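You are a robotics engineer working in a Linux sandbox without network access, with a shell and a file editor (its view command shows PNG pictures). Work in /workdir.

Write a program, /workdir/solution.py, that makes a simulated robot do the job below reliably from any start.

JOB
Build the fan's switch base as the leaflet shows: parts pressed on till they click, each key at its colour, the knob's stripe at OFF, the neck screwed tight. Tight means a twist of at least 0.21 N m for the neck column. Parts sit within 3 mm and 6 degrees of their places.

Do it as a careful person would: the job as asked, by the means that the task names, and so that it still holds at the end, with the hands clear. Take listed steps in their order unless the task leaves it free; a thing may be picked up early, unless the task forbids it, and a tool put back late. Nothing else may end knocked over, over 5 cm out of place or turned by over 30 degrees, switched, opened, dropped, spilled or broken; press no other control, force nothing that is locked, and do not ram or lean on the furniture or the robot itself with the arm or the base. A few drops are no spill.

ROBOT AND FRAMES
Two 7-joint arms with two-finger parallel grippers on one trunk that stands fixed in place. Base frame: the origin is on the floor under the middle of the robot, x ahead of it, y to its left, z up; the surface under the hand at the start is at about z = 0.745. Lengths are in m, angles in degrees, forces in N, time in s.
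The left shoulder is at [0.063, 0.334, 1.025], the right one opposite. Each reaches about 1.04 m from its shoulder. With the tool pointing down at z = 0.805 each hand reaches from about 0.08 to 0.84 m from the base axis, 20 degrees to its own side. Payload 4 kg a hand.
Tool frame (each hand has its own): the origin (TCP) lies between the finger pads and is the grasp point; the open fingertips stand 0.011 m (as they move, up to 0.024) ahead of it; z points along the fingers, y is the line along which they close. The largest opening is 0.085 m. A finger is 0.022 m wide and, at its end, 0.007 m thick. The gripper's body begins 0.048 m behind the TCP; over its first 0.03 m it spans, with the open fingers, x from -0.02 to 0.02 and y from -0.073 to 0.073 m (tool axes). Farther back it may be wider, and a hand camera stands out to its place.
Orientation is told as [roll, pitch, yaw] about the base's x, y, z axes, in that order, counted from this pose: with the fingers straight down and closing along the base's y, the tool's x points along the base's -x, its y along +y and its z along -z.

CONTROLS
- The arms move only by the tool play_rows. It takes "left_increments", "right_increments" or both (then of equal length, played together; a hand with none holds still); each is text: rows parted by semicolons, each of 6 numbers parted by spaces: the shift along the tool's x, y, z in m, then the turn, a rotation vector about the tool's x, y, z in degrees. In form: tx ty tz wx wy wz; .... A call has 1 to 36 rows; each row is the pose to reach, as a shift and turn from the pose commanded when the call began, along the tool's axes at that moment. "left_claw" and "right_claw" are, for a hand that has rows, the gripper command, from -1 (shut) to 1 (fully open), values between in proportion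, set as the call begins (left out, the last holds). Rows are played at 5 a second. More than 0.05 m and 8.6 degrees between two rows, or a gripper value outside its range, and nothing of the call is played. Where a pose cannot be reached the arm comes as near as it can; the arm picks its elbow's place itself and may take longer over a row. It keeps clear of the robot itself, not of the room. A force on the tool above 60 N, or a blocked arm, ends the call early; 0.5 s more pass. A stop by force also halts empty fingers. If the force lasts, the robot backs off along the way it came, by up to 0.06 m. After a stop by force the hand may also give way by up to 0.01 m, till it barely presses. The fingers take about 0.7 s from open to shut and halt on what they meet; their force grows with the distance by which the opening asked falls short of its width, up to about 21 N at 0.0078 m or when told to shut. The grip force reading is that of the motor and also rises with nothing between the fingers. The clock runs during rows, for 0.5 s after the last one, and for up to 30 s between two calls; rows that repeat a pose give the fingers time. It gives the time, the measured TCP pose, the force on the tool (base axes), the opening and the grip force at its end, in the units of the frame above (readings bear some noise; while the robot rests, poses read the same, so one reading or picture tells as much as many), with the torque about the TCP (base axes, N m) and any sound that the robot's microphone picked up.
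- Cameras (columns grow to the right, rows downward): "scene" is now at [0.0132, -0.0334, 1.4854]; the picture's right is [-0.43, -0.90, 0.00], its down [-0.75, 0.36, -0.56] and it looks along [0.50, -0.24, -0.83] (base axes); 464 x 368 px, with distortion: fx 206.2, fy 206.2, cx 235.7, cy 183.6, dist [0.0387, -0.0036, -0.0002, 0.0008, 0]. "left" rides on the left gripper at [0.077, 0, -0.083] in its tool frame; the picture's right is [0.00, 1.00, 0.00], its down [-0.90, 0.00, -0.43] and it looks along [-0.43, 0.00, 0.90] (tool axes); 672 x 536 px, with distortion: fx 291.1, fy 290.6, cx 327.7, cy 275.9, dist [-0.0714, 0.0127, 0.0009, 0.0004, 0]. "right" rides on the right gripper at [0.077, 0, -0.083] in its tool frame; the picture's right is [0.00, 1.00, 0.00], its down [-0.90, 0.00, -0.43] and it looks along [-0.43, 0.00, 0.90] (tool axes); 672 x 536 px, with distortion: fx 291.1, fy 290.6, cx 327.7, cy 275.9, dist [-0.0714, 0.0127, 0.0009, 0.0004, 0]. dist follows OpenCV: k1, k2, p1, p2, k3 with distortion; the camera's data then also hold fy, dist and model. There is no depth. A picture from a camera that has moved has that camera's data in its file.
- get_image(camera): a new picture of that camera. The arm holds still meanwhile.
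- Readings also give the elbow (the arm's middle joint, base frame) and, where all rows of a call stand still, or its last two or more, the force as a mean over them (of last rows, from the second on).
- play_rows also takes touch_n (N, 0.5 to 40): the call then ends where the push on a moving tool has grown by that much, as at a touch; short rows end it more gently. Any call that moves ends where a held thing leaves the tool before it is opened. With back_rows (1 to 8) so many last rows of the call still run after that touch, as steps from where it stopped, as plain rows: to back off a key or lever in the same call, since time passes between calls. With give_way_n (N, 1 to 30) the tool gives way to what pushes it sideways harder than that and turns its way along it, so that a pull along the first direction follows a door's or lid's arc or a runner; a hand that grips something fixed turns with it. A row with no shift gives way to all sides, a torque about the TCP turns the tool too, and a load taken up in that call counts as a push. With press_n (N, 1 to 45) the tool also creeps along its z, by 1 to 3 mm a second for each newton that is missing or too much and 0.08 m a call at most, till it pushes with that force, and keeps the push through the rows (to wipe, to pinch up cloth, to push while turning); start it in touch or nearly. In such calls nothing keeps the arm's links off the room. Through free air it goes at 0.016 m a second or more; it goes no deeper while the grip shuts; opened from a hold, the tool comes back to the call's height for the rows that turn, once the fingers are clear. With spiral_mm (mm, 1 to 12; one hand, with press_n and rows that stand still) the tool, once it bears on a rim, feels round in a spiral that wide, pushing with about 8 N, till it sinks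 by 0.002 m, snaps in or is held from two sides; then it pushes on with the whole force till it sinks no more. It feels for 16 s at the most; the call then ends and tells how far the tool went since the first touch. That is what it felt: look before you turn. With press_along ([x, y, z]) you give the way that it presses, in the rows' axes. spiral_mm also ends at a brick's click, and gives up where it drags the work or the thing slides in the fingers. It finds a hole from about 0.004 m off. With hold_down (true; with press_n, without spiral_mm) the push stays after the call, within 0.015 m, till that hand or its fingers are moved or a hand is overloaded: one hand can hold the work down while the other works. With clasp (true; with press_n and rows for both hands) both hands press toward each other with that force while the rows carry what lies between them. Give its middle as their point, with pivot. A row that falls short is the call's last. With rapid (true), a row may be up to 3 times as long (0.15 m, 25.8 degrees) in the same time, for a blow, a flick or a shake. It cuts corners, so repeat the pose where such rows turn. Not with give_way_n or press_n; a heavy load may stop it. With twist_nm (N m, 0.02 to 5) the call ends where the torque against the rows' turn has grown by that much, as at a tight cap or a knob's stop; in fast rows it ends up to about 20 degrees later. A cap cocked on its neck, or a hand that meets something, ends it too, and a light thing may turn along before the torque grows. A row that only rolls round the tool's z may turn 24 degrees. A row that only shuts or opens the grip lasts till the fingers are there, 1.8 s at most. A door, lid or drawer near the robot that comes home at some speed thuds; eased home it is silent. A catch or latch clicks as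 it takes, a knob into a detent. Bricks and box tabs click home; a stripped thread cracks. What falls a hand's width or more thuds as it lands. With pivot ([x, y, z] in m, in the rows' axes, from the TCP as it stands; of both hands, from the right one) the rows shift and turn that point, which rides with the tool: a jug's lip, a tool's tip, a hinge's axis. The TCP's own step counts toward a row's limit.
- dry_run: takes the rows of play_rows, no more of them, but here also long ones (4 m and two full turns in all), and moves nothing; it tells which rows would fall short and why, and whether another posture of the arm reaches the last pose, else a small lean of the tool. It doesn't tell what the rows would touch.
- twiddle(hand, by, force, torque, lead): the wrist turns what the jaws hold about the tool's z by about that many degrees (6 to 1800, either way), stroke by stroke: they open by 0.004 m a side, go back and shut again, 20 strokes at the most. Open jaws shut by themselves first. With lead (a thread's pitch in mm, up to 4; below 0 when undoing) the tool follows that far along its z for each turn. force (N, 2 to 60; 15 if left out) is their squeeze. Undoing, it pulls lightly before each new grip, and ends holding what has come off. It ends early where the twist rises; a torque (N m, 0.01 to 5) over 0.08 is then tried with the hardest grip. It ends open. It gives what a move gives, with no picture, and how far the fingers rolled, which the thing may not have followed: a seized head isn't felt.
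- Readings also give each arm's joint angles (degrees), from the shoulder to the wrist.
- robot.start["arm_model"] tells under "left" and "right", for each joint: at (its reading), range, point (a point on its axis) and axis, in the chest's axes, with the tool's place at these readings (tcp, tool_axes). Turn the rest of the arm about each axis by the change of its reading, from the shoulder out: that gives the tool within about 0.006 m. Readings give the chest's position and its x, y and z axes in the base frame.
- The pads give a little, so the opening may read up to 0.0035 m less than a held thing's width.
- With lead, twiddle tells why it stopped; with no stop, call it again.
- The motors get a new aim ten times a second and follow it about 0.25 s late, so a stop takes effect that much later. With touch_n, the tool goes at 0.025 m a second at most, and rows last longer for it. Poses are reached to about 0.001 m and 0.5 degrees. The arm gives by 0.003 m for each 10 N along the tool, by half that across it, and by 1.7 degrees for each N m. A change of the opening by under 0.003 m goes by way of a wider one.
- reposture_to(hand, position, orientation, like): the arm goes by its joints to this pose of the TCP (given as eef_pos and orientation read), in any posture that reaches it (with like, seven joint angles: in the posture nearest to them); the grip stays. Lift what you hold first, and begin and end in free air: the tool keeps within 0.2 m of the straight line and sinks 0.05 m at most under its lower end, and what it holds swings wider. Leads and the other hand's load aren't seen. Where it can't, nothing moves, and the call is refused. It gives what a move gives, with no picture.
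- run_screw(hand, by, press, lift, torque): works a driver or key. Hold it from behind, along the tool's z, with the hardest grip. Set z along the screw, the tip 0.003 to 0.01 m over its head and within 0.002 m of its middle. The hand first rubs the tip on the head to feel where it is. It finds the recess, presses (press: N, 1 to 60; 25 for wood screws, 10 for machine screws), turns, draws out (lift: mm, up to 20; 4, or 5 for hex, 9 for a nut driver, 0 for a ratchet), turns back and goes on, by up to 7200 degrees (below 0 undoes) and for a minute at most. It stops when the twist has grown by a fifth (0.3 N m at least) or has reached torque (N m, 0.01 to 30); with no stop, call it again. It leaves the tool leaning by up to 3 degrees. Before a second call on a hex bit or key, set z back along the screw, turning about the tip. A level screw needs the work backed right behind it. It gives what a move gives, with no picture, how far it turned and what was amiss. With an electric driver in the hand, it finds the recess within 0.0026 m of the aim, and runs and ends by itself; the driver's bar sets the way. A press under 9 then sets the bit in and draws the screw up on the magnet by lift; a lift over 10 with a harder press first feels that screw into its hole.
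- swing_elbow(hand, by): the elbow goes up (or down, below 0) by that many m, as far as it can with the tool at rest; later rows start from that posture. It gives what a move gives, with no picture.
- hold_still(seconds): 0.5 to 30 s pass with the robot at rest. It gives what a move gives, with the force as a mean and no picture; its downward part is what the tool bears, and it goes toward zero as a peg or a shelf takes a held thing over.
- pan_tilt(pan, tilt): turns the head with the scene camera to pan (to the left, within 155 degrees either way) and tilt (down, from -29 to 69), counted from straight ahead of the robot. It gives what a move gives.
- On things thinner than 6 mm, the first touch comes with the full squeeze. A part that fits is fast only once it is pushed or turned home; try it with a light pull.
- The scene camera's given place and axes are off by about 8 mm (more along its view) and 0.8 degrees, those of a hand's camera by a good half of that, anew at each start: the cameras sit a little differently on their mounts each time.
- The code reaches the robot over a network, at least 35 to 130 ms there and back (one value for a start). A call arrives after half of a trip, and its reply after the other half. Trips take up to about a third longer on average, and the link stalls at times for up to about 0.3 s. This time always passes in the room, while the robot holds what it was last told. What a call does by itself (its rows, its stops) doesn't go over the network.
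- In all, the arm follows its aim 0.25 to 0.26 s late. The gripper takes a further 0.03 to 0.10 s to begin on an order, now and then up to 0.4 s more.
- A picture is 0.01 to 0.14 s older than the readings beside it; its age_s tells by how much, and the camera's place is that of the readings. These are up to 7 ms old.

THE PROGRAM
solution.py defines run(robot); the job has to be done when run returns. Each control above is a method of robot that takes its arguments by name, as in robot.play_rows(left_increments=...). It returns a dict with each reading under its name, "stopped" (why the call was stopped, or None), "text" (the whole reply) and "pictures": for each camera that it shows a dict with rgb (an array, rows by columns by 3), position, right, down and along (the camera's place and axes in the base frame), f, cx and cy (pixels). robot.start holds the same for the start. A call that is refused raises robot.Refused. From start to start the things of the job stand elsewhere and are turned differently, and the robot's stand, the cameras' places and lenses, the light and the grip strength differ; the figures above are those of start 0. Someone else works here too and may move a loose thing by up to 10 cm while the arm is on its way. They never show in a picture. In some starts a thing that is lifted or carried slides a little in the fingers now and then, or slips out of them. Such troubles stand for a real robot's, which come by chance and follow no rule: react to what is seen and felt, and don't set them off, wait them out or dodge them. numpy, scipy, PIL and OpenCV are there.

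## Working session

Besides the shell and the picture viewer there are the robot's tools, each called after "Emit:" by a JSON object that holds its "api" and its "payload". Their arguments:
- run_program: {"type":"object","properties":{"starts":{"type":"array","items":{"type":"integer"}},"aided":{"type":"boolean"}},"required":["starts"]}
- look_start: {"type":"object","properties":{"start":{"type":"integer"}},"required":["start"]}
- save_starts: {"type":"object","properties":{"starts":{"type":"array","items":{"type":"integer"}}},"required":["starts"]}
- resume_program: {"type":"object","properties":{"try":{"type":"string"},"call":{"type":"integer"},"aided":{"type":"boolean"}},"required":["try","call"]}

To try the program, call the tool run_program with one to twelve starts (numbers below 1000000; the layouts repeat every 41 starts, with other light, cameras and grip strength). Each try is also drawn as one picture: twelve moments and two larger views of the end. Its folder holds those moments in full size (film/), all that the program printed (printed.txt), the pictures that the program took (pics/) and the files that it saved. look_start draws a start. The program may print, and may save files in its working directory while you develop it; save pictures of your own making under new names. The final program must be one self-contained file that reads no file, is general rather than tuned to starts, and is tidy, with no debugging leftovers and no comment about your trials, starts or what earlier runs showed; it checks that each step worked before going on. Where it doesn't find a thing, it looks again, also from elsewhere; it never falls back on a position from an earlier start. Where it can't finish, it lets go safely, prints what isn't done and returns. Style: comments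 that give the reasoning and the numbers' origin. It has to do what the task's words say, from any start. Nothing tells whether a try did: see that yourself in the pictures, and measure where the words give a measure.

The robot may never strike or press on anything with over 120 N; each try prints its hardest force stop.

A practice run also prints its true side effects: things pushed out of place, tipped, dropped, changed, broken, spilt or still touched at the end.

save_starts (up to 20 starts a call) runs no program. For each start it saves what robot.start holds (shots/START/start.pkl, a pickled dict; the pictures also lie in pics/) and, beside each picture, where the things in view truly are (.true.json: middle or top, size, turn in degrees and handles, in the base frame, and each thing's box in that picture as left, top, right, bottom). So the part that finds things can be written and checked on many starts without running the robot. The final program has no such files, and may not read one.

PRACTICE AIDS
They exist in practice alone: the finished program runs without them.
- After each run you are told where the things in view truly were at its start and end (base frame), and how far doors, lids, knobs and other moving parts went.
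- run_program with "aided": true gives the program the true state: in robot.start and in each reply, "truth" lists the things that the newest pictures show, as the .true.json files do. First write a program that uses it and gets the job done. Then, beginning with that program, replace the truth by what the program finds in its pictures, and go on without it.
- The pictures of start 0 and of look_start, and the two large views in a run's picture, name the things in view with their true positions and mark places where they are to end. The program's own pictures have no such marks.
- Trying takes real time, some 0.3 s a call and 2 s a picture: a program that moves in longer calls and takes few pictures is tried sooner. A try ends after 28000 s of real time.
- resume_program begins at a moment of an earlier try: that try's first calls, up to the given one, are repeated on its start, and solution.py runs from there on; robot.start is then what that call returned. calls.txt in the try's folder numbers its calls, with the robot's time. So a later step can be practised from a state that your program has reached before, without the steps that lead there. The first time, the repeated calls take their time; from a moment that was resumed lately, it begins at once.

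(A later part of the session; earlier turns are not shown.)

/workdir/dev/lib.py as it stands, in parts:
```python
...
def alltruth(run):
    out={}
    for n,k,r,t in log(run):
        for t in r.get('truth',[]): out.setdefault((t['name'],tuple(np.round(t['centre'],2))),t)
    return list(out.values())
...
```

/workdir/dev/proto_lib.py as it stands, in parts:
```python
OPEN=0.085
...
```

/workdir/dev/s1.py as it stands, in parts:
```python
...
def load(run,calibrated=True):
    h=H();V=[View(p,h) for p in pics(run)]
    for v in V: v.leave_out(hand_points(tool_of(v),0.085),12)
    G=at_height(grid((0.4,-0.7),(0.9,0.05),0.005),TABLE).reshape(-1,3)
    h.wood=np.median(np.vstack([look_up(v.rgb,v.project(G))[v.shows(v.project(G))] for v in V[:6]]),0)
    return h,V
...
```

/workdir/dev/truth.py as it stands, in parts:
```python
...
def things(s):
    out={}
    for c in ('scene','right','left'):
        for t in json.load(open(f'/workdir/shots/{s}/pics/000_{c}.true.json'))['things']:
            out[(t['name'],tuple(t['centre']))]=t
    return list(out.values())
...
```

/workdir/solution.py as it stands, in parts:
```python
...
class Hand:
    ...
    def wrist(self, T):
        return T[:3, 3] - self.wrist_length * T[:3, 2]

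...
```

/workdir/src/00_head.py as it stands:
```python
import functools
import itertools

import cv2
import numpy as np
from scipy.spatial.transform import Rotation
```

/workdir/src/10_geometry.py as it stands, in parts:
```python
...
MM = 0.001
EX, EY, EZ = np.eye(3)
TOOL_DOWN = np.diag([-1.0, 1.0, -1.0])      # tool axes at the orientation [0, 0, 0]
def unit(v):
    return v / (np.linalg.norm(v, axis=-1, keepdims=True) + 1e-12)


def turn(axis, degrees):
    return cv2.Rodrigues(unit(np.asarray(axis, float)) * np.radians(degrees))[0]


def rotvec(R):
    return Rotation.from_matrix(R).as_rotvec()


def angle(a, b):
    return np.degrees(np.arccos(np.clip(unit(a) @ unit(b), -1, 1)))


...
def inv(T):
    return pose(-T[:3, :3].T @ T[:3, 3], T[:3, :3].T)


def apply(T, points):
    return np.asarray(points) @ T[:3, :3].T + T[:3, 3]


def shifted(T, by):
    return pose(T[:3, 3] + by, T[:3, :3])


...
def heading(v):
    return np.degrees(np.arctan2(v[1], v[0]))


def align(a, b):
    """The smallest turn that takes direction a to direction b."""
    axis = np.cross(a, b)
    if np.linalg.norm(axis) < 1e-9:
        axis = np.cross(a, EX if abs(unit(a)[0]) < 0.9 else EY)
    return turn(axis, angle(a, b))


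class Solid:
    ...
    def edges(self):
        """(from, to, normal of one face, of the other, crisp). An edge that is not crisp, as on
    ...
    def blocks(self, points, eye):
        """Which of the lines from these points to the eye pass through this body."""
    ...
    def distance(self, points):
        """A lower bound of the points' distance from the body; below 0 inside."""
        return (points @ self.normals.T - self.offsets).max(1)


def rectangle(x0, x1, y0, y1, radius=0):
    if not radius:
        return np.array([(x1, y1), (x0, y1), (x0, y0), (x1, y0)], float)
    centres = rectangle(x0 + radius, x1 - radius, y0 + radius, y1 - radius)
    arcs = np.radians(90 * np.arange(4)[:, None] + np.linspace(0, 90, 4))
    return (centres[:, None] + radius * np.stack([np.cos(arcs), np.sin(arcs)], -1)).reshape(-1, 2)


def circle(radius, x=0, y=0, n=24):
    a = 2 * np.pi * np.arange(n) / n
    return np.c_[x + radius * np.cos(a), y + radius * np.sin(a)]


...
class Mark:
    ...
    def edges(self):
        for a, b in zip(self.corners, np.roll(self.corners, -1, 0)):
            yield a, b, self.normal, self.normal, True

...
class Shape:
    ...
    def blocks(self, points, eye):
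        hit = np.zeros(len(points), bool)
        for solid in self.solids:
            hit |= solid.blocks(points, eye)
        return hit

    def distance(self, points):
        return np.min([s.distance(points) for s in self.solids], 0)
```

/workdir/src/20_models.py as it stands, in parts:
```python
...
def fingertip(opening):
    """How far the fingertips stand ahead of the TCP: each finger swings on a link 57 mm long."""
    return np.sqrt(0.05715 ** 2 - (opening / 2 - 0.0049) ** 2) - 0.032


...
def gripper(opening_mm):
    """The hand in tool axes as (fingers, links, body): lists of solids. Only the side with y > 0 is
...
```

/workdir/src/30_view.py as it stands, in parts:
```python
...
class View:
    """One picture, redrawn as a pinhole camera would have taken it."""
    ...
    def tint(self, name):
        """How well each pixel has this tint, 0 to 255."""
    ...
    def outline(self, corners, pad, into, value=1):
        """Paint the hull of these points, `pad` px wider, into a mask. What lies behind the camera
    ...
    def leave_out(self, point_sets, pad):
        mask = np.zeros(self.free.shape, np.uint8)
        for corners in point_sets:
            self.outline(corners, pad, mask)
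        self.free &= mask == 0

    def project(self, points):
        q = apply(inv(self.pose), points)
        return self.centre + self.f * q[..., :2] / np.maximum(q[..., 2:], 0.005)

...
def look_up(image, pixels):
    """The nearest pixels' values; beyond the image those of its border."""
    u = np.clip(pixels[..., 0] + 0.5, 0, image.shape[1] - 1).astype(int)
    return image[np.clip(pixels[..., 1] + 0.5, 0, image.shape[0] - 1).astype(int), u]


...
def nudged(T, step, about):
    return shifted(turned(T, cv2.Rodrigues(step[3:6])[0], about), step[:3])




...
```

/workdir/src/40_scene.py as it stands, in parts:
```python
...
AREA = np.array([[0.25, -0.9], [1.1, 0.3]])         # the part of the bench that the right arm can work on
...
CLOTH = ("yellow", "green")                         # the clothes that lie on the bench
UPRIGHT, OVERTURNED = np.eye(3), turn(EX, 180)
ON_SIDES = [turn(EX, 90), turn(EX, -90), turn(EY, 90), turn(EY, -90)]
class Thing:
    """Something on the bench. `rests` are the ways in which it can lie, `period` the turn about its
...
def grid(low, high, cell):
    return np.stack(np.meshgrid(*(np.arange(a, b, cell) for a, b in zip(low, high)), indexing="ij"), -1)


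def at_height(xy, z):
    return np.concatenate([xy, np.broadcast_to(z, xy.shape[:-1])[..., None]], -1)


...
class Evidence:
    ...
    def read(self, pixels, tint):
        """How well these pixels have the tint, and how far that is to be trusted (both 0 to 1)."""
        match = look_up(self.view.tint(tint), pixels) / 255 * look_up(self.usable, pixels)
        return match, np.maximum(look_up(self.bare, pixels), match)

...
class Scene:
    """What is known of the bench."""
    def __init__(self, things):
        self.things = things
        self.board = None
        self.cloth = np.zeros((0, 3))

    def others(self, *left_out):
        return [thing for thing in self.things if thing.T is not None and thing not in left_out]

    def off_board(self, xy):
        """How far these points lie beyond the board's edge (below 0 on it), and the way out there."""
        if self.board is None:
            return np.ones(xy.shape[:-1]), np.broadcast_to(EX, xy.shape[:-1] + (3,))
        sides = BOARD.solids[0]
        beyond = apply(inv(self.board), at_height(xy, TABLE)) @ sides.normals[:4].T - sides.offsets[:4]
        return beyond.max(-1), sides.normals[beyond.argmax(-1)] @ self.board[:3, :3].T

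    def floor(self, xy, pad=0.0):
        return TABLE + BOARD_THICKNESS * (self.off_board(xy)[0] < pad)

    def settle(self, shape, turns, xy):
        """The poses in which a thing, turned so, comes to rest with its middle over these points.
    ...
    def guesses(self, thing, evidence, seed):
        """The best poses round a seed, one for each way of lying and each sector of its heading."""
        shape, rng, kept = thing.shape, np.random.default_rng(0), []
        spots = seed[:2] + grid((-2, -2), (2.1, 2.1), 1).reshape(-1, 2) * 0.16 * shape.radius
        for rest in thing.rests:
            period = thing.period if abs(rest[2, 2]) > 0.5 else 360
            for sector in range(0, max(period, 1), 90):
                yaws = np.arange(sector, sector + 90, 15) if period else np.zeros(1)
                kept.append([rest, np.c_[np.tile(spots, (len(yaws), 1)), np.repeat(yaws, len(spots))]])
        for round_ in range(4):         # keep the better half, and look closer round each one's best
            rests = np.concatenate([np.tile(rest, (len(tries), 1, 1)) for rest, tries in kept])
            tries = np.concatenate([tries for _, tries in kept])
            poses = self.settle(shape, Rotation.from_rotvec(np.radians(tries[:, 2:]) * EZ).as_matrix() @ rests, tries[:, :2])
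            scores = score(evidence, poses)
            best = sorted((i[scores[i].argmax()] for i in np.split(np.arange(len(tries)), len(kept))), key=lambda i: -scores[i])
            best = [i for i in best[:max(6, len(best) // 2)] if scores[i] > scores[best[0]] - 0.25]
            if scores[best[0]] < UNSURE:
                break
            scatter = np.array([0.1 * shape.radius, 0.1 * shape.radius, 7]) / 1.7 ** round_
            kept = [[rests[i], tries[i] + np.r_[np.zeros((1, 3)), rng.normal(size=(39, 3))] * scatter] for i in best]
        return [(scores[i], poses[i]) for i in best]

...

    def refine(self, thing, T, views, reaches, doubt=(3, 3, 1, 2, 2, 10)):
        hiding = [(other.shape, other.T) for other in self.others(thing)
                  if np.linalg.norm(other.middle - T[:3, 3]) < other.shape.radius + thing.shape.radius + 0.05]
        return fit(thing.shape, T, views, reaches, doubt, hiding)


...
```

```bash
cd /workdir; grep -v "^left\|^right_\|^chest\|^head\|^clock\|^right joints" runs/009_start34/steps.txt | cut -c1-170 | grep -A14 "== {'name': 'top panel" ; grep -v "^left\|^right_\|^chest\|^head\|^clock\|^right joints" runs/011_start34/steps.txt | cut -c1-260 | grep -A7 "twiddle" | head -40; sed -n 1,60p dev/proto7.py
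```

```text
== {'name': 'top panel', 'centre': [0.661, -0.495, 0.764], 'size': [0.177, 0.157, 0.021], 'yaw': -90.0, 'tilt': 0, 'foot_top_z': [0.754, 0.775]}
above      t=152.1 err [ 1.2 -0.6 49.5] [-0.3 -0.   0.2] F=[0.4 0.3 0. ] M=[-1. -2.  0.] w=57.8 g=0.1 {'stopped': None}
down       t=153.5 err [ 2.  -0.7  0.1] [-0.3 -0.1  0.2] F=[-0.8 -0.4  0. ] M=[ 2. -1.  0.] w=57.8 g=0.0 {'stopped': None}
shut       t=155.2 err [ 1.8 -0.3  0.2] [-0.2  0.1  0.2] F=[-0.6  0.5  0. ] M=[-3. -4.  2.] w=37.8 g=22.6 {'stopped': None}
lift       t=156.7 err [-0.1 -1.3 59.4] [-0.3  0.1  0.1] F=[-0.3  0.3 -1.7] M=[2. 0. 1.] w=37.8 g=22.7 {'stopped': None}
over       t=160.2 err [-0.1 -0.6 27.1] [-0.2 -0.   0.1] F=[ 0.1 -0.2 -0.5] M=[  3. -10.  -4.] w=37.8 g=23.3 {'stopped': None}
[{'name': 'top panel', 'centre': [0.613, -0.28, 0.822], 'size': [0.177, 0.157, 0.021], 'yaw': -90.0, 'tilt': 0, 'foot_top_z': [0.811, 0.832]}]
over       t=161.2 err [ 0.6 -0.6 25.8] [-0.1 -0.2  0.1] F=[-1.4  1.3  6.8] M=[5. 2. 2.] w=37.8 g=22.4 {'stopped': None}
touch      t=162.3 err [ 1.1 -0.6 25.8] [-0.3 -0.1  0. ] F=[0.5 0.3 0.5] M=[1. 0. 0.] w=37.8 g=21.6 {'stopped': "stopped in row 3 (right hand): the force on the tool chan
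stopped in row 3 (right hand): the force on the tool changed by as much as was asked; the commanded pose now lies on the row's line, as far along as the tool got
spiral8    t=168.9 err [-1.4  1.  -1. ] [-0.5  0.7  0.6] F=[ 0.5 -0.6 -0.9] M=[ 5. -5. -1.] w=37.8 g=23.0 {'stopped': 'stopped in row 6 (right hand): it sank and bears ag
the right tool went since the first touch: [-0.0029, 0.0014, -0.0269]
stopped in row 6 (right hand): it sank and bears again, or is held from two sides; the commanded pose is now the measured one
press12    t=170.5 err [-1.   1.1 -1. ] [-0.4  0.6  0.6] F=[-4.7  0.1 10.9] M=[-5. 20. -4.] w=37.8 g=22.6 {'stopped': None}
press30    t=172.0 err [-1.   1.  -1.5] [-0.3  0.3  0.6] F=[-12.4  -1.2  29.2] M=[ 2. 17.  1.] w=37.8 g=23.2 {'stopped': None}
twiddle    t=275.9 err [-0.5 -1.   2. ] [  -0.9   -0.2 -179.1] F=[-0.1 -0.1  0.4] M=[ 0.  0. -3.] w=45.3 g=0.0 {'fingers rolled': 720.0, 'strokes': 5}
-5.7, 43.5, 104.1, 4.0, 80.0, 175.3]
 , tilt: [-28.9, 56.1]
fingers rolled: 720.0
strokes: 5
[('top panel', [0.611, -0.281, 0.794], -89.0, 0, [0.784, 0.805]), ('neck column', [0.651, -0.281, 0.85], -88.0, 0, [0.808, 0.892]), ('desk fan foot', [0.611, -0.281, 0.785], -89.0, 0, [0.754, 0.816])]
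twiddle    t=327.9 err [ 0.  -0.9 -0.7] [-0.4  0.7  0.9] F=[0.4 0.2 0.2] M=[-1.  1.  1.] w=45.0 g=0.1 {'fingers rolled': 720.0, 'strokes': 5}
7, 43.4, 104.1, 4.0, 80.0, 175.3]
 , tilt: [-28.9, 56.1]
fingers rolled: 720.0
strokes: 5
[('top panel', [0.611, -0.281, 0.794], -89.0, 0, [0.784, 0.805]), ('neck column', [0.651, -0.28, 0.847], -88.0, 0, [0.805, 0.889]), ('desk fan foot', [0.611, -0.281, 0.785], -89.0, 0, [0.754, 0.816])]
twiddle    t=350.1 err [-0.4 -0.8 -0.8] [  0.7   0.8 168.5] F=[-0.2  0.9  0.1] M=[ 0. -4. -2.] w=45.7 g=0.0 {'stopped': 'the twist at the wrist rose to the torque asked for', 'fingers rolled': 11.0, 'strokes': 2}
-5.7, 43.4, 104.1, 4.0, 80.0, 175.3]
 , tilt: [-28.9, 56.1]
fingers rolled: 11.0
strokes: 2
stopped: the twist at the wrist rose to the torque asked for
[('top panel', [0.611, -0.281, 0.794], -89.0, 0, [0.784, 0.805]), ('neck column', [0.651, -0.28, 0.847], -101.0, 0, [0.805, 0.889]), ('desk fan foot', [0.611, -0.281, 0.785], -89.0, 0, [0.754, 0.816])]
== {'name': 'speed key', 'centre': [0.531, -0.583, 0.761], 'yaw': -141.0, 'tilt': 0, 'foot_top_z': [0.754, 0.768]}
def run(robot):
    robot=Rec(robot);h,L=hands(robot)
    F=pose([0.6112,-0.2808,0.754],turn(EZ,-89))
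    def ramp(forces,until,**k):
        for n in forces:
            r=h.play([h.aim]*4,press_n=n,**k);say(f'  press{n}',r.get('right_mean force'),h.reading('ft_torque')*100,r.get('heard'),np.round(apply(inv(F),h.pose[:3,3])*1000,1),h.width,h.reading('orientation'))
            if until in r.get('heard',''): return True
    def state():
        tr,v=truth_of(h);say(short(tr,'key switch block'),[t for t in short(tr,'speed key') if t[1][2]>0.79])
    x,y,z=29,-45,58.5
    T=F@turned(down([x*MM,y*MM,z*MM+0.024],-90),turn(EY,-0.7),np.array([x,y,z])*MM)
    travel(h,shifted(T,EZ*0.005),z=0.9,opening=0.022);state()
    r=h.play(between(h.aim,shifted(T,-EZ*0.004),0.001),touch_n=1.5);rep('on',h,r,T)
    for n in (8,12):
        r=h.play(between(h.aim,shifted(h.aim,-EZ*0.012),0.001),touch_n=n);rep(f'push{n}',h,r,T)
        if 'heard' in r: break
    state()
    ramp((8,10,12,14,17,20,24),'pop',give_way_n=1)
    r=h.play(between(h.aim,shifted(h.aim,EZ*0.035),0.02));state()
```

```bash
cd /workdir; df -h . | tail -1; cat > src/50_hand.py <<'E'


# ----------------------------------------------------------------------------------------------
# The arms
# ----------------------------------------------------------------------------------------------
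CAMERA_AT = np.array([0.0769, 0, -0.0831])      # the hand camera's told place, in tool axes
CAMERA_AIM = unit(np.array([-0.1, 0, 1.0]))     # the middle of the part of its picture that the fingers leave free


class Trouble(Exception):
    """A step did not go as planned; the caller looks again or gives up."""


class Hand:
    """One arm: its readings, what it can reach, and its moves in base coordinates."""

    def __init__(self, robot, name, readings):
        self.robot, self.name, self.readings = robot, name, readings
        self.aim = self.pose                # rows count from the commanded pose, so it is kept here
        self.heard = ""
        self.load = None                    # the part in the fingers
        self.held_at = np.eye(4)            # its pose in tool axes
        self.mount_error, self.wood = np.eye(4), None
        model = robot.start["arm_model"][name]
        chest = pose(readings["chest position"], np.array(readings["chest axes"]).T)
        points = apply(chest, model["point"])
        self.shoulder = points[1]
        self.upper_arm, self.forearm = np.linalg.norm(points[3] - points[1]), np.linalg.norm(points[5] - points[3])
        self.wrist_length = np.linalg.norm(apply(chest, model["tcp"]) - points[5])
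        self.roll_zero = 0.0
        sign = np.sign(np.dot(model["axis"][6], model["tool_axes"][2]))
        self.roll_zero = sign * model["at"][6] - self.wrist_angles(self.pose, self.swivel)[1]

    def reading(self, key):
        return np.array(self.readings[f"{self.name}_{key}"], float)

    @property
    def pose(self):
        R = Rotation.from_euler("xyz", self.reading("orientation"), degrees=True).as_matrix()
        return pose(self.reading("eef_pos"), R @ TOOL_DOWN)

    @property
    def width(self):
        return float(self.reading("width"))

    # --- what the arm can reach ---
    def to_wrist(self, T):
        return T[:3, 3] - self.wrist_length * T[:3, 2] - self.shoulder

    @property
    def swivel(self):
        """How far (degrees) the elbow is swung from straight above the line from shoulder to wrist."""
        line, elbow = unit(self.to_wrist(self.pose)), self.reading("elbow") - self.shoulder
        up = unit(EZ - line[2] * line)
        return np.degrees(np.arctan2(np.cross(line, up) @ elbow, up @ elbow))

    def wrist_angles(self, T, swivel=0.0):
        """The bend and the roll of the wrist with the tool at T."""
        line = self.to_wrist(T)
        length = min(np.linalg.norm(line), self.upper_arm + self.forearm - MM)
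        along = (self.upper_arm ** 2 - self.forearm ** 2 + length ** 2) / (2 * length)
        up = turn(line, swivel) @ unit(EZ - unit(line)[2] * unit(line))
        forearm = (line - along * unit(line) - np.sqrt(max(self.upper_arm ** 2 - along ** 2, 0)) * up) @ T[:3, :3]
        return angle(forearm, EZ), (self.roll_zero + 270 - heading(forearm)) % 360 - 180

    def reaches(self, T, spare=1.0):
        """The wrist bends to 117 degrees and rolls to 175, and swings wildly when it is nearly
        straight. Goals keep well inside that; poses on the way (`spare` 0) only just."""
        if not 0.28 < np.linalg.norm(self.to_wrist(T)) < self.upper_arm + self.forearm - 0.003 - 0.005 * spare:
            return False
        bend, roll = self.wrist_angles(T)
        return 14 + 10 * spare < bend < 113 - 5 * spare and abs(roll) < 168 - 10 * spare

    def drawn_in(self, T):
        """T, moved level toward the shoulder as far as it must be for the arm to reach it."""
        line = self.to_wrist(T)
        most = np.sqrt(max((self.upper_arm + self.forearm - 0.006) ** 2 - line[2] ** 2, 0))
        return shifted(T, -unit(line * [1, 1, 0]) * max(np.linalg.norm(line[:2]) - most, 0))

    def way(self, A, B):
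        """Poses a row apart from A to B, rolling the way round that the wrist allows; None if the
        arm cannot follow them."""
        twist = heading(A[:3, :3].T @ align(B[:3, 2], A[:3, 2]) @ B[:3, 0])
        twist += 360 * round((self.wrist_angles(B)[1] - self.wrist_angles(A)[1] - twist) / 360)
        poses = [self.drawn_in(T) for T in between(A, B, 0.04, twist)]
        rolls = [self.wrist_angles(T)[1] for T in [A] + poses]
        if all(self.reaches(T, 0) for T in poses[2:]) and np.abs(np.diff(rolls)).max() < 60:
            return poses

    # --- calls ---
    def call(self, control, **arguments):
        reply = getattr(self.robot, control)(**arguments)
        self.readings.update({k: v for k, v in reply.items() if k not in ("pictures", "text", "stopped")})
        self.heard += " " + (reply.get("heard") or "")
        return reply

    def play(self, poses, opening=None, **options):
        """One call of play_rows through these poses. Gives the reason if it was stopped."""
        steps = [inv(self.aim) @ T for T in poses]
        options[f"{self.name}_increments"] = ";".join(
            " ".join(f"{v:.5f}" for v in np.r_[S[:3, 3], np.degrees(rotvec(S[:3, :3]))]) for S in steps)
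        if opening is not None:
            options[f"{self.name}_claw"] = float(np.clip(2 * opening / OPEN - 1, -1, 1))
        stopped = self.call("play_rows", **options)["stopped"]
        miss = inv(poses[-1]) @ self.pose
        if stopped and "on the row's line" in stopped:
            line = unit(poses[-1][:3, 3] - self.aim[:3, 3])
            self.aim = shifted(self.aim, line * (line @ (self.pose - self.aim)[:3, 3]))
        elif stopped or "press_n" in options or np.linalg.norm(miss[:3, 3]) > 3 * MM:
            self.aim = self.pose
        else:   # Each move lands some 0.7 mm off; only what stays over several is a wrong idea of the aim.
            self.aim = poses[-1] @ nudged(np.eye(4), 0.25 * np.r_[miss[:3, 3], rotvec(miss[:3, :3])], np.zeros(3))
        return stopped

    def move(self, poses, opening=None):
        """Go through these poses in free air."""
        for first in range(0, len(poses), 36):
            rows = poses[first:first + 36]
            stopped = self.play(between(self.aim, rows[0], 0.048, degrees=8.5)[:-1][:1] + rows[len(rows) == 36 and first > 0:], opening)
            if stopped or gap(self.pose, rows[-1]) > 0.008:
                raise Trouble(f"the arm did not get where it should ({stopped or 'out of reach'})")

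    def slide(self, by, step=0.02):
        self.move(between(self.aim, shifted(self.aim, by), step))

    def feel(self, by, force, step):
        """Move straight till the push has grown by `force`. The arm stops 0.25 s late, which adds
        about 2 N for each mm of `step`."""
        return self.play(between(self.aim, shifted(self.aim, by), max(step, np.linalg.norm(by) / 35)), touch_n=force)

    def set_opening(self, opening):
        self.play([self.aim], opening)

    def picture(self):
        view = View(self.call("get_image", camera=self.name)["pictures"][self.name], self)
        fingers, links, body = gripper(round(self.width / MM))
        own = [apply(self.pose, solid.corners * [1, side, 1]) for solid in fingers + links + body[:1] for side in (1, -1)]
        view.leave_out(own, 3 if self.mount_error[:3, 3].any() else 20)
        if self.load:
            view.leave_out([apply(self.pose @ self.held_at, self.load.shape.corners)], 8)
        return view


def gap(A, B):
    """How far apart two poses are: the way that a point 0.1 m from them has to go, at the most."""
    return np.linalg.norm(A[:3, 3] - B[:3, 3]) + 0.1 * np.linalg.norm(rotvec(A[:3, :3].T @ B[:3, :3]))


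def between(A, B, step, twist=None, degrees=8.0):
    """Rows along the straight line from A to B: the tool's z swings over while it rolls by `twist`."""
    swing = align(A[:3, 2], B[:3, 2])
    twist = heading(A[:3, :3].T @ swing.T @ B[:3, 0]) if twist is None else twist
    count = max(np.linalg.norm(B[:3, 3] - A[:3, 3]) / step, np.hypot(twist, angle(A[:3, 2], B[:3, 2])) / degrees, 0.5)
    return [pose(A[:3, 3] + s * (B - A)[:3, 3], cv2.Rodrigues(s * rotvec(swing))[0] @ A[:3, :3] @ turn(EZ, s * twist))
            for s in np.linspace(0, 1, int(np.ceil(count)) + 1)[1:]]


def tool_axes(yaw, fingers=-EZ):
    """The tool's axes with the fingers along this direction; seen from the camera they lie toward `yaw`."""
    return align(-EZ, fingers) @ turn(EZ, yaw) @ TOOL_DOWN


def leaning(toward, degrees):
    """The direction that leans from straight down by `degrees` toward a heading."""
    return turn(EZ, toward) @ turn(EY, -degrees) @ -EZ


def viewing(place, distance, R):
    """The tool's pose, with the axes R, from which its camera sees this place from this distance."""
    return pose(place - R @ (CAMERA_AT + distance * CAMERA_AIM), R)
E
python - <<'E'
s=open('/workdir/src/50_hand.py').read()
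a=s.index("        for first in range(0, len(poses), 36):");b=s.index("    def slide(self")
s=s[:a]+'''        for first in range(0, len(poses), 35):
            rows = poses[first:first + 35]
            stopped = self.play([halfway(self.aim, rows[0])] + rows, opening)       # half a row, to set off gently
            if stopped or gap(self.pose, rows[-1]) > 0.008:
                raise Trouble(f"the arm did not get where it should ({stopped or 'out of reach'})")

'''+s[b:]
s=s.replace('''def between(A, B, step, twist=None, degrees=8.0):''','''def halfway(A, B):
    return pose((A + B)[:3, 3] / 2, A[:3, :3] @ cv2.Rodrigues(rotvec(A[:3, :3].T @ B[:3, :3]) / 2)[0])


def between(A, B, step, twist=None):''').replace("B[:3, 2])) / degrees, 0.5)","B[:3, 2])) / 8, 0.5)")
s=s.replace('''"""Rows along the straight line from A to B: the tool's z swings over while it rolls by `twist`."""''','''"""Rows, a `step` and 8 degrees apart at the most, along the straight line from A to B. The tool's
    z swings over while it rolls by `twist`."""''')
open('/workdir/src/50_hand.py','w').write(s)
E
cat > src/45_parts.py <<'E'


# ----------------------------------------------------------------------------------------------
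# The parts: where they go, and by which faces they can be held
# ----------------------------------------------------------------------------------------------
class Grip:
    """Two opposite upright faces (mm), `width` apart along the heading `across` and `length` long,
    from z0 up to z1. `ledge` says that they stand on something that the fingertips must stay above."""

    def __init__(self, across, width, length, z0, z1, at=(0, 0), ledge=False):
        self.across, self.width = across, width * MM
        self.centre = np.r_[at, (z0 + z1) / 2] * MM
        self.face = np.array([(0, y * length, z * (z1 - z0)) for y, z in grid((-0.45, -0.45), (0.5, 0.5), 0.1).reshape(-1, 2)]) * MM
        self.ample = min(22 / length, 1) * min(22 / (z1 - z0), 1)       # the share of the face that a pad can cover
        self.lowest = (z0 + 1.2) * MM if ledge else -1.0


class Part(Thing):
    """`seat` is its place in the foot (mm). `catch` is how far above that it first meets something if
    it comes down beside its place, `lowest` how near to its underside the fingertips may come
    there, and `button` where shut fingers can press it home (None if it has no click)."""

    def __init__(self, name, shape, rests, period, grips, seat, catch, lowest, button):
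        super().__init__(name, shape, rests, period)
        self.grips, self.seat, self.catch, self.lowest = grips, np.array(seat) * MM, catch * MM, lowest * MM
        self.button = None if button is None else np.array(button) * MM
        self.fitted = None          # its pose in the foot's frame, once it is in

    def holds(self):
        """(grip, closing direction) for all ways to close on it; a round grip (across None) has many."""
        level = heading(np.cross(self.T[2, :3], EZ))
        return [(grip, turn(EZ, across)) for grip in self.grips
                for across in (level + np.arange(0, 180, 15) if grip.across is None else [grip.across])]

    def seats(self):
        """Its poses in the foot's frame that all count as right."""
        return [pose(self.seat, turn(EZ, yaw)) for yaw in range(0, 360, self.period or 30)]


def make_parts():
    """The parts in the leaflet's order. The keys' places are read from the panel later."""
    upright, lying = [UPRIGHT], ON_SIDES[:1]
    inside = [
        Part("weight", WEIGHT, upright + ON_SIDES[2:3], 180, [Grip(0, 36, 70, 0, 22), Grip(90, 70, 36, 0, 22)], (-46, 26, 10), 19, 5, None),
        Part("capacitor", CAPACITOR, upright + lying, 180, [Grip(0, 36, 13, 0, 19), Grip(90, 13, 36, 0, 19)], (0, -2, 10), 6, 7.5, (0, 0, 18.7)),
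        Part("switch block", BLOCK, upright + ON_SIDES[:2], 360, [Grip(90, 20, 60, 0, 18), Grip(0, 43, 9, 18, 34, (0, -3), True)],
             (0, -42, 10), 6, 7.5, (14.5, -3, 41)),
        Part("timer", TIMER, upright + ON_SIDES, 360, [Grip(0, 48, 40, 0, 21), Grip(90, 40, 48, 0, 21)], (52, 20, 10), 6, 7.5, (4, 0, 40.5)),
        Part("panel", PANEL, upright, 360, [Grip(None, 38, 8, 8.8, 21, (0, 40), True)], (0, 0, 30), 26, 10, None),
        Part("neck", NECK, upright + lying, 0, [Grip(None, 30, 8, 24, 52)], (0, 40, 51), 11, 28, None)]
    keys = [Part(f"{colour} key", shape, upright + lying + ON_SIDES[2:3], 180, [Grip(90, 28, 23, 0, 13), Grip(0, 23, 28, 0, 13)],
                 (0, -45, 44), 7, 2, (0, 0, 14)) for colour, shape in KEYS.items()]
    outside = [Part("knob", KNOB, upright, 360, [Grip(None, 32, 8, 0, 16)], (56, 20, 41), 9.5, 3, (0, 0, 16.5)),
               Part("lens", LENS, upright + lying, 0, [Grip(None, 16, 6, 0, 11)], (-52, 20, 39), 6, 2, (0, 0, 15))]
    return inside, keys, outside
E
cat > src/60_plan.py <<'E'


# ----------------------------------------------------------------------------------------------
# Planning: room for the hand, routes, viewpoints and grasps
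# ----------------------------------------------------------------------------------------------
SOFT = 0.015            # cloth gives way, so the hand may come this much closer to it than to hard things


@functools.lru_cache(maxsize=None)
def gripper_planes(opening_mm, links=True):
    solids = [solid for group in gripper(opening_mm)[::1 if links else 2] for solid in group]
    corners = np.vstack([solid.corners * [1, side, 1] for solid in solids for side in (1, -1)])
    return np.vstack([s.normals for s in solids]).T.astype(np.float32), np.concatenate([s.offsets for s in solids]), corners


def hand_distance(T, opening, points, links=True):
    """How far the hand at T keeps from the nearest of these points; 0.03 m stands for any more."""
    q = apply(inv(T), points)
    q[:, 1] = np.abs(q[:, 1])
    q = q[(q[:, 2] < 0.055) & (q[:, 1] < 0.11) & (np.abs(q[:, 0] - 0.02) < 0.11)].astype(np.float32)
    normals, offsets, _ = gripper_planes(round(opening / MM), links)
    return (q @ normals - offsets).reshape(len(q), len(offsets) // 6, 6).max(2).min(initial=0.03)


class Room:
    """The obstacles of a scene, but for the things `left_out`, as points."""

    def __init__(self, scene, *left_out):
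        self.scene = scene
        points = np.vstack([apply(thing.T, thing.shape.cloud) for thing in scene.others(*left_out)] + [np.zeros((0, 3))])
        points = points[np.argsort(-points[:, 2])]          # the hand comes from above: keep the top of each 2.5 mm column
        self.points = points[np.unique(np.round(points[:, :2] / 0.0025) @ [1, 4096], return_index=True)[1]]

    def beside(self, T, opening):
        """The hand's distance from the things on the bench."""
        return min(hand_distance(T, opening, self.points), hand_distance(T, opening, self.scene.cloth) + SOFT)

    def above(self, points):
        return (points[:, 2] - self.scene.floor(points[:, :2], 3 * MM)).min()

    def under(self, T, opening):
        """The hand's height above the bench and the board."""
        return self.above(apply(T, gripper_planes(round(opening / MM))[2]))

    def around(self, shape, T):
        """A carried part's distance from the things on the bench."""
        q = apply(inv(T), np.vstack([self.points, self.scene.cloth - SOFT * EZ]))
        return shape.distance(q[np.linalg.norm(q - shape.middle, axis=1) < shape.radius + 0.03]).min(initial=0.03)

    def free(self, T, opening, load=None, held_at=None):
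        room = min(self.beside(T, opening), self.under(T, opening))
        if load:
            room = min(room, self.around(load.shape, T @ held_at), self.above(apply(T @ held_at, load.shape.rough)))
        return room


def route(hand, room, goal, opening):
    """Rows from the hand's aim to the goal: the straight way, lifted where it has to be to keep 22 mm
    from everything. A carried part stays low like this, and cannot fall far."""
    start, way = hand.aim, hand.way(hand.aim, goal)
    if way is None:
        raise Trouble("the arm has no way to there")
    way = [start] + way

    def free(T):
        return room.free(T, opening, hand.load, hand.held_at)

    def raised(T, z):
        return hand.drawn_in(shifted(T, EZ * (z - T[2, 3])))

    ends, heights = [(T, free(T)) for T in (start, goal)], []
    for T in way:
        wanted = min([0.022] + [max(own, 0) + 0.25 * gap(T, end) - 0.002 for end, own in ends])
        heights.append(next((z for z in T[2, 3] + np.arange(0, 0.35, 0.01) if free(raised(T, z)) >= wanted or T is start), None))
    if None in heights:
        raise Trouble("the way is blocked")
    needs = np.where(np.array(heights) > [T[2, 3] for T in way], heights, 0)
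    needs = np.maximum(needs, np.maximum(np.r_[needs[1:], 0], np.r_[0, needs[:-1]]))       # rise a row early, sink a row late
    needs = np.minimum(np.maximum.accumulate(needs), np.maximum.accumulate(needs[::-1])[::-1])
    corners = [start] + [raised(T, max(z, T[2, 3])) for T, z in zip(way, needs)] + [goal]
    rows = []
    for A, B in zip(corners, corners[1:]):      # the arm rounds corners off, the less the slower it goes
        rows += between(A, B, 0.045 if np.linalg.norm((B - A)[:2, 3]) > 0.01 else 0.02) if gap(A, B) > 0.1 * MM else []
    return rows[:-1] + [halfway(([start] + rows)[-2], goal), goal] if rows else [goal]


def viewpoint(hand, scene, place, size, sight, left_out=()):
    """A tool pose from which the camera sees what is within `size` of a place from near by, as far as
    may be along `sight`."""
    room, near = Room(scene, hand.load), max(0.17, 2.1 * size)
    around = np.vstack([at_height(place[:2] + circle(0.4 * min(size, 0.05), n=6), place[2]), place])
    options = []
    for fingers in [-EZ] + [leaning(toward, lean) for toward in range(0, 360, 30) for lean in (15, 30, 45)]:
        for yaw in range(0, 360, 30):
            R = tool_axes(yaw, fingers)
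            cost = angle(R @ CAMERA_AIM, sight) / 15 + np.arccos(np.clip((np.sum(R * hand.aim[:3, :3]) - 1) / 2, -1, 1))
            options += [(cost + 5 * (far - 1), viewing(place, near * far, R)) for far in (1, 1.25, 1.6, 2.1)]
    for _, T in sorted(options, key=lambda option: option[0]):
        if hand.reaches(T) and room.free(T, max(hand.width, 0.06), hand.load, hand.held_at) > 0.022:
            eye = apply(T, CAMERA_AT)
            hidden = [other.shape.blocks(apply(inv(other.T), around), apply(inv(other.T), eye)) for other in scene.others(*left_out)]
            if np.any(hidden + [np.zeros(len(around), bool)], 0).sum() <= 1 and hand.way(hand.aim, T):
                return T
    raise Trouble("no place to look from")


class Grasp:
    """A way to take a part: the tool's pose in the part's frame, and where the part is then to go.
    That is its seat (in the foot's frame), or else a `rest` on the bench for a better grasp."""

    def __init__(self, grip, tool, cost, seat=None, rest=None):
        self.grip, self.tool, self.cost, self.seat, self.rest = grip, tool, cost, seat, rest
        self.opening = min(grip.width + 0.016, OPEN)

    def at(self, T):
        return T @ self.tool

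    def way_up(self, T):
        """The direction nearest to straight up in which the open fingers can leave the part."""
        closing = self.at(T)[:3, 1]
        return unit(EZ - closing[2] * closing)


PAD_SHIFTS = grid((-8, -10), (8.1, 15), 1.0).reshape(-1, 2) * MM        # along the tool's x and z, from a face's centre


def pad_places(scene, part, grip, axes, R, rest, lowest):
    """Where the pads can lie on a grip's faces with the tool's axes R (in the part's frame), as
    (cost, tool pose). The fingertips stay off the bench, both as the part lies and in its `rest`."""
    face = grip.face @ axes.T @ R
    covered = (np.abs(face[:, 0] - PAD_SHIFTS[:, :1]) < 0.011) & (np.abs(PAD_SHIFTS[:, 1:] - face[:, 2] - 0.016) < 0.016)
    hold = np.minimum(covered.mean(1) / grip.ample, 0.85)
    lever = np.abs(covered @ grip.face[:, 1]) / np.maximum(covered.sum(1), 1)
    cost = 6 * (0.85 - hold) + 200 * lever + 60 * np.abs(PAD_SHIFTS[:, 0]) + 5 * PAD_SHIFTS[:, 1]
    tips = grip.centre + PAD_SHIFTS @ R[:, ::2].T
    corners = tips[:, None] + rectangle(-0.011, 0.011, -grip.width / 2 - 0.014, grip.width / 2 + 0.014) @ R[:, :2].T
    lying = apply(part.T, corners)
    good = (hold > 0.3) & (corners[..., 2].min(1) >= max(lowest, grip.lowest) - 1e-6)
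    good &= (lying[..., 2] - scene.floor(lying[..., :2], 3 * MM)).min(1) > 1.7 * MM
    good &= (corners @ rest[2]).min(1) > (part.shape.corners @ rest[2]).min() + 1.7 * MM
    places = []
    while good.any() and len(places) < 3:       # the best, and two that are shallower
        i = np.flatnonzero(good)[cost[good].argmin()]
        places.append((cost[i], pose(tips[i] - fingertip(grip.width) * R[:, 2], R)))
        good &= PAD_SHIFTS[:, 1] < PAD_SHIFTS[i, 1] - 1.5 * MM
    return places


def grasps(hand, scene, part, foot):
    """All grasps that the arm reaches, with a cost that does not yet know of obstacles."""
    overturned = part.T[2, 2] < -0.5
    for (grip, axes), lean, side in itertools.product(part.holds(), range(-180, 180, 15), (1, -1)):
        closing = axes[:, 0]
        fingers = turn(closing, lean) @ -EZ
        R = np.c_[np.cross(side * closing, fingers), side * closing, fingers]
        slant = angle(part.T[:3, :3] @ fingers, -EZ)
        rough = part.T @ pose(grip.centre - 0.02 * fingers, R)
        if slant > 65 or not hand.reaches(hand.drawn_in(rough)) or gap(hand.drawn_in(rough), rough) > 0.012:
            continue
        cost = slant / 60 + abs(hand.wrist_angles(rough)[1] - hand.wrist_angles(hand.aim)[1]) / 400
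        if part.shape is PANEL:         # closed across the hub's offset, the panel would swing down in the fingers
            cost += 6 * closing[0] ** 2
        if abs(lean) <= (0 if part.shape in (NECK, PANEL) or part.shape in KEYS.values() else 15):
            for (extra, tool), seat in itertools.product(pad_places(scene, part, grip, axes, R, UPRIGHT, part.lowest), part.seats()):
                if hand.reaches(part.T @ tool) and hand.reaches(shifted(foot @ seat @ tool, EZ * (part.catch + 0.008))):
                    swing = abs(hand.wrist_angles(foot @ seat @ tool)[1] - hand.wrist_angles(rough)[1])
                    yield Grasp(grip, tool, cost + extra + abs(lean) / 10 + swing / 400, seat=seat)
        rest = turn(closing, -90 * np.sign(lean)) if overturned else UPRIGHT      # turned over, it goes on its side first
        if angle(rest @ fingers, -EZ) < 65:
            for extra, tool in pad_places(scene, part, grip, axes, R, rest, -1.0):
                if hand.reaches(part.T @ tool):
                    yield Grasp(grip, tool, cost + extra + 5 + angle(rest @ fingers, -EZ) / 60, rest=rest)


def crowding(room, ample):
    """What it costs to have this little room; below a fifth of `ample` it is out of the question."""
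    return 8 * max(1 - room / ample, 0) ** 2 if room > 0.2 * ample else np.inf


def room_to_take(room, part, grasp, opening):
    T, up = grasp.at(part.T), grasp.way_up(part.T)
    own = hand_distance(grasp.tool, opening, part.shape.cloud, links=False)
    if own < 0.5 * MM or room.under(T, opening) < 1.2 * MM:
        return 0.0
    return min(room.beside(shifted(T, up * h), opening) for h in (0, 0.015))


def choose_grasp(hand, scene, part, foot):
    """The grasp with the best hold and the most room, at the part and at its seat."""
    room, best, lowest = Room(scene, part), None, np.inf
    for grasp in sorted(grasps(hand, scene, part, foot), key=lambda grasp: grasp.cost):
        if grasp.cost >= lowest:
            break
        cost = grasp.cost
        if grasp.seat is not None:
            cost += crowding(room.beside(foot @ grasp.seat @ grasp.tool, grasp.grip.width + 0.005) + 0.001, 0.003)
        for spare, extra in ((0.016, 0), (0.010, 0.4), (0.006, 1.5), (0.004, 3)):     # narrower fingers need less room, but a better aim
            opening = min(grasp.grip.width + spare, OPEN)
            if cost + extra < lowest:
                total = cost + extra + crowding(room_to_take(room, part, grasp, opening), 0.006)
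                if total < lowest and hand.way(hand.aim, grasp.at(part.T)) and (
                        grasp.seat is None or hand.way(grasp.at(part.T), foot @ grasp.seat @ grasp.tool)):
                    best, lowest, grasp.opening = grasp, total, opening
    if best is None:
        raise Trouble(f"no way to take the {part.name}")
    return best


def choose_rest(hand, scene, part, held_at, rest):
    """A pose on a free, flat spot of the bench for the held part, where the tool reaches it upright."""
    room, start = Room(scene, part), hand.aim
    spots = scene.bench[np.abs(np.linalg.norm(scene.bench - hand.shoulder[:2], axis=1) - 0.52) < 0.15 - part.shape.radius / 3]
    flat = np.abs(scene.off_board(spots)[0]) - np.linalg.norm((part.shape.rough - part.shape.middle)[:, :2], axis=1).max()
    space = cKDTree(np.vstack([room.points[:, :2], scene.cloth[:, :2], scene.beyond])).query(spots)[0] - part.shape.radius
    cost = 40 * np.maximum(0.06 - space, 0) + 3 * np.linalg.norm(spots - start[:2, 3], axis=1)
    good = (flat > 0.012 - part.shape.radius / 4) & (space > 0.02 - part.shape.radius / 5)
    for spot in spots[good][np.argsort(cost[good])][:60]:
        turns = Rotation.from_rotvec(np.radians(np.arange(0, 360, 15))[:, None] * EZ).as_matrix() @ rest
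        poses = scene.settle(part.shape, turns, np.tile(spot, (len(turns), 1)))
        for T in sorted(poses, key=lambda T: gap(T @ inv(held_at), start)):
            tool, footprint = T @ inv(held_at), apply(T, part.shape.rough)[:, :2]
            side = scene.off_board(footprint)[0]
            if (min(side.max(), -side.min()) < -0.005 and hand.reaches(tool) and room.beside(tool, hand.width + 0.012) > 0.008
                    and room.under(tool, hand.width + 0.012) > 0.5 * MM and room.around(part.shape, T) > 0.015 and hand.way(start, tool)):
                return T
    raise Trouble(f"no room to put the {part.name} down")
E
sed -i 's/^from scipy.spatial.transform import Rotation/from scipy.spatial import cKDTree\n&/' src/00_head.py
python - <<'E'
s=open('/workdir/src/40_scene.py').read()
s=s.replace('''        self.cloth = np.zeros((0, 3))
''','''        self.cloth = np.zeros((0, 3))                           # points on the clothes
        self.bench, self.beyond = np.zeros((0, 2)), np.zeros((0, 2))     # points on bare wood, and off the bench
''')
s=s.replace('''    def refine(self, thing, T''','''    def map_bench(self, views):
        """Tell bare wood from cloth and from the void beyond the bench's edges."""
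        places = at_height(grid(AREA[0] - 0.05, AREA[1] + 0.15, 0.01), TABLE + BOARD_THICKNESS / 2)
        wood, cloth, count = np.zeros((3,) + places.shape[:2])
        for view in views:
            cover = np.zeros(view.free.shape, np.uint8)
            for thing in self.others():
                view.outline(apply(thing.T, thing.shape.corners), 4, cover)
            pixels = view.project(places)
            seen = look_up(view.free & (cover == 0), pixels)
            wood += seen * look_up(view.tint("wood"), pixels) / 255
            cloth += seen * np.max([look_up(view.tint(tint), pixels) for tint in CLOTH], 0) / 255
            count += seen
        disc = cv2.getStructuringElement(cv2.MORPH_ELLIPSE, (3, 3))
        odd = cv2.morphologyEx((wood < 0.6 * count).astype(np.uint8), cv2.MORPH_OPEN, disc) > 0
        self.bench, self.beyond = places[::2, ::2, :2][(~odd & (count > 0))[::2, ::2]], places[odd][:, :2]
        # A heap of cloth is up to 0.11 m high, and no steeper than about 50 degrees from its rim.
        heap = cv2.morphologyEx((cloth > 0.5 * count).astype(np.uint8), cv2.MORPH_OPEN, disc)
        inward = 0.01 * cv2.distanceTransform(heap, cv2.DIST_L2, 3)
        self.cloth = at_height(places[..., :2], TABLE + np.minimum(0.005 + 1.2 * inward, 0.11))[heap > 0]

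    def refine(self, thing, T''')
s=s.replace('''        spots = seed[:2] + grid((-2, -2), (2.1, 2.1), 1).reshape(-1, 2) * 0.16 * shape.radius
''','''        span = 3 if shape.radius > 0.04 else 2         # on a long thing the seed may lie far from the middle
        spots = seed[:2] + grid((-span, -span), (span + 1, span + 1), 1).reshape(-1, 2) * 0.16 * shape.radius
''')
open('/workdir/src/40_scene.py','w').write(s)
s=open('/workdir/src/10_geometry.py').read()
s=s.replace('''    return cv2.Rodrigues(unit(np.asarray(axis, float)) * np.radians(degrees))[0]''','''    return cv2.Rodrigues(unit(np.asarray(axis, float)) * np.radians(degrees))[0]''')
s=s.replace('''    return Rotation.from_matrix(R).as_rotvec()''','''    return Rotation.from_matrix(R).as_rotvec()''')
open('/workdir/src/10_geometry.py','w').write(s)
E
cd dev; cat > p1.py <<'E'
# offline planner test on true layouts
from lib import *
NAME={'iron ballast weight':'weight','top panel':'panel','capacitor':'capacitor','key switch block':'switch block','clockwork timer':'timer','neck column':'neck','timer knob':'knob','lamp lens':'lens'}
class Fake:
    def __init__(s,st): s.start=st
def truth_scene(s):
    L=things(s)
    for r in glob.glob(f'/workdir/runs/017_start{s}'): L=alltruth(r.split('/')[-1])
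    inside,keys,outside=make_parts();foot=Thing('foot',FOOT);leaf=Thing('leaflet',LEAFLET);S=Scene([foot,leaf]+inside+keys+outside)
    f=[t for t in L if t['name'] in('desk fan foot','switch parts board')]
    if not f: return None
    foot.T=pose(f[0]['centre'][:2]+[0.754],turn(EZ,-90));S.board=shifted(foot.T,[0,0,-0.009])
    lf=[t for t in L if 'leaflet' in t['name']]
    c,yaw=(np.array(lf[0]['centre']),lf[0]['yaw']) if lf else (foot.T[:3,3]+[0.26,0,0],-90)
    R=turn(EZ,yaw);leaf.T=pose(np.r_[(c-R@LEAFLET.middle)[:2],TABLE],R)
    ks=list(keys)
    for t in L:
        p=ks.pop(0) if t['name']=='speed key' and ks else next((p for p in inside+outside if p.name==NAME.get(t['name'])),None)
        if p is None: continue
        if t['tilt']>60:
            best=None
            for rest in ON_SIDES:
                for yaw in range(0,360,5):
                    R=turn(EZ,yaw)@rest;hgt=np.ptp(p.shape.corners@R[2])
                    e=abs(hgt-np.ptp(t['foot_top_z']))*1000+(abs((heading(R[:,0])-t['yaw']+180)%360-180)/20 if abs(R[2,0])<0.5 else 2)
                    if p.name=='neck': e=abs(heading(R[:,2])-(60 if t['centre'][1]>0.1 else 60+37*s))
                    if best is None or e<best[0]: best=(e,R)
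            R=best[1]
        else: R=turn(EZ,t['yaw'])
        p.T=S.settle(p.shape,R[None],np.array([t['centre'][:2]]))[0]
    for k,x in zip(keys,(-14.5,14.5,-43.5,43.5)): k.seat[0]=x*MM
    G=grid((0.33,-0.8),(1.0,0.2),0.02).reshape(-1,2);S.bench=G;S.beyond=np.vstack([grid((0.28,-0.9),(0.3,0.3),0.01).reshape(-1,2),grid((0.3,-0.65),(0.38,-0.48),0.01).reshape(-1,2)])
    C=grid((0.4,0),(1.0,0.4),0.01).reshape(-1,2);d=np.maximum(0.105-np.linalg.norm(C-[0.561,0.25],axis=1),0.12-np.linalg.norm(C-[0.85,0.214],axis=1))
    S.cloth=at_height(C,TABLE+np.minimum(0.005+1.2*d,0.11))[d>0]
    return S,foot,inside+keys+outside
if __name__=='__main__':
  for s in map(int,sys.argv[1:]):
    st=start(s);h=Hand(Fake(st),'right',dict(st));h.aim=pose([0.55,-0.3,0.95],tool_axes(180));r=truth_scene(s)
    if r is None: print(s,'no foot');continue
    S,foot,parts=r;out=[];t0=time.time();n=0
    for p in parts:
        if p.T is None: p.T=foot.T@p.seats()[0];continue
        try:
            for k in range(3):
                V=viewpoint(h,S,p.middle,p.shape.radius,leaning(heading(p.middle-h.shoulder),15),[p]);n+=len(route(h,Room(S),V,0.06));h.aim=V
                g=choose_grasp(h,S,p,foot.T);T=g.at(p.T);hov=shifted(T,g.way_up(p.T)*0.035);hov=h.drawn_in(hov);n+=len(route(h,Room(S),hov,g.opening));h.aim=hov
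                rm=room_to_take(Room(S,p),p,g,g.opening);lean=angle(g.tool[:3,2],-EZ)
                h.readings['right_width']=g.grip.width;h.load=p;h.held_at=inv(g.tool)
                if g.seat is None or lean>1 or rm<0.005 or g.cost>3: out.append(f"{p.name}:{'S' if g.seat is None else 'd'}{lean:.0f}/r{rm*1000:.0f}/o{(g.opening-g.grip.width)*1000:.0f}/c{g.cost:.1f}")
                Q=foot.T@g.seat if g.seat is not None else choose_rest(h,S,p,h.held_at,g.rest)
                B=shifted(Q@g.tool,EZ*(p.catch+0.008));n+=len(route(h,Room(S,p),B,g.grip.width));h.aim=h.drawn_in(shifted(B,EZ*0.03));p.T=Q;h.load=None
                if g.seat is not None: break
            else: out.append(f'{p.name} LOOP!')
        except Trouble as e:
            out.append(f'{p.name} FAIL({e})');p.T=foot.T@p.seats()[0];h.load=None;h.aim=pose([0.55,-0.3,0.95],tool_axes(180))
    print(s,'%.0fs'%(time.time()-t0),n,*out,flush=True)
E
export OMP_NUM_THREADS=1; timeout 500 python p1.py 7 9
```

```text
/dev/vda        252G  2.2G   80G   3% /
7 6s 412 weight:S0/r30/o15/c5.0 weight:S0/r30/o15/c5.0 weight:S0/r30/o15/c5.0 weight LOOP! capacitor:d15/r25/o16/c4.4 timer:S45/r9/o16/c7.5 neck FAIL(no way to take the neck) white key:S30/r28/o16/c8.8 yellow key:S15/r30/o16/c7.1
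9 6s 482 weight:S15/r21/o16/c6.0 weight:S0/r30/o16/c5.1 weight:S0/r30/o16/c5.1 weight LOOP! capacitor:S30/r27/o16/c8.2 switch block:S15/r6/o16/c6.1 timer FAIL(no way to take the timer) panel:S15/r30/o16/c7.3 knob:d0/r5/o16/c1.1
```

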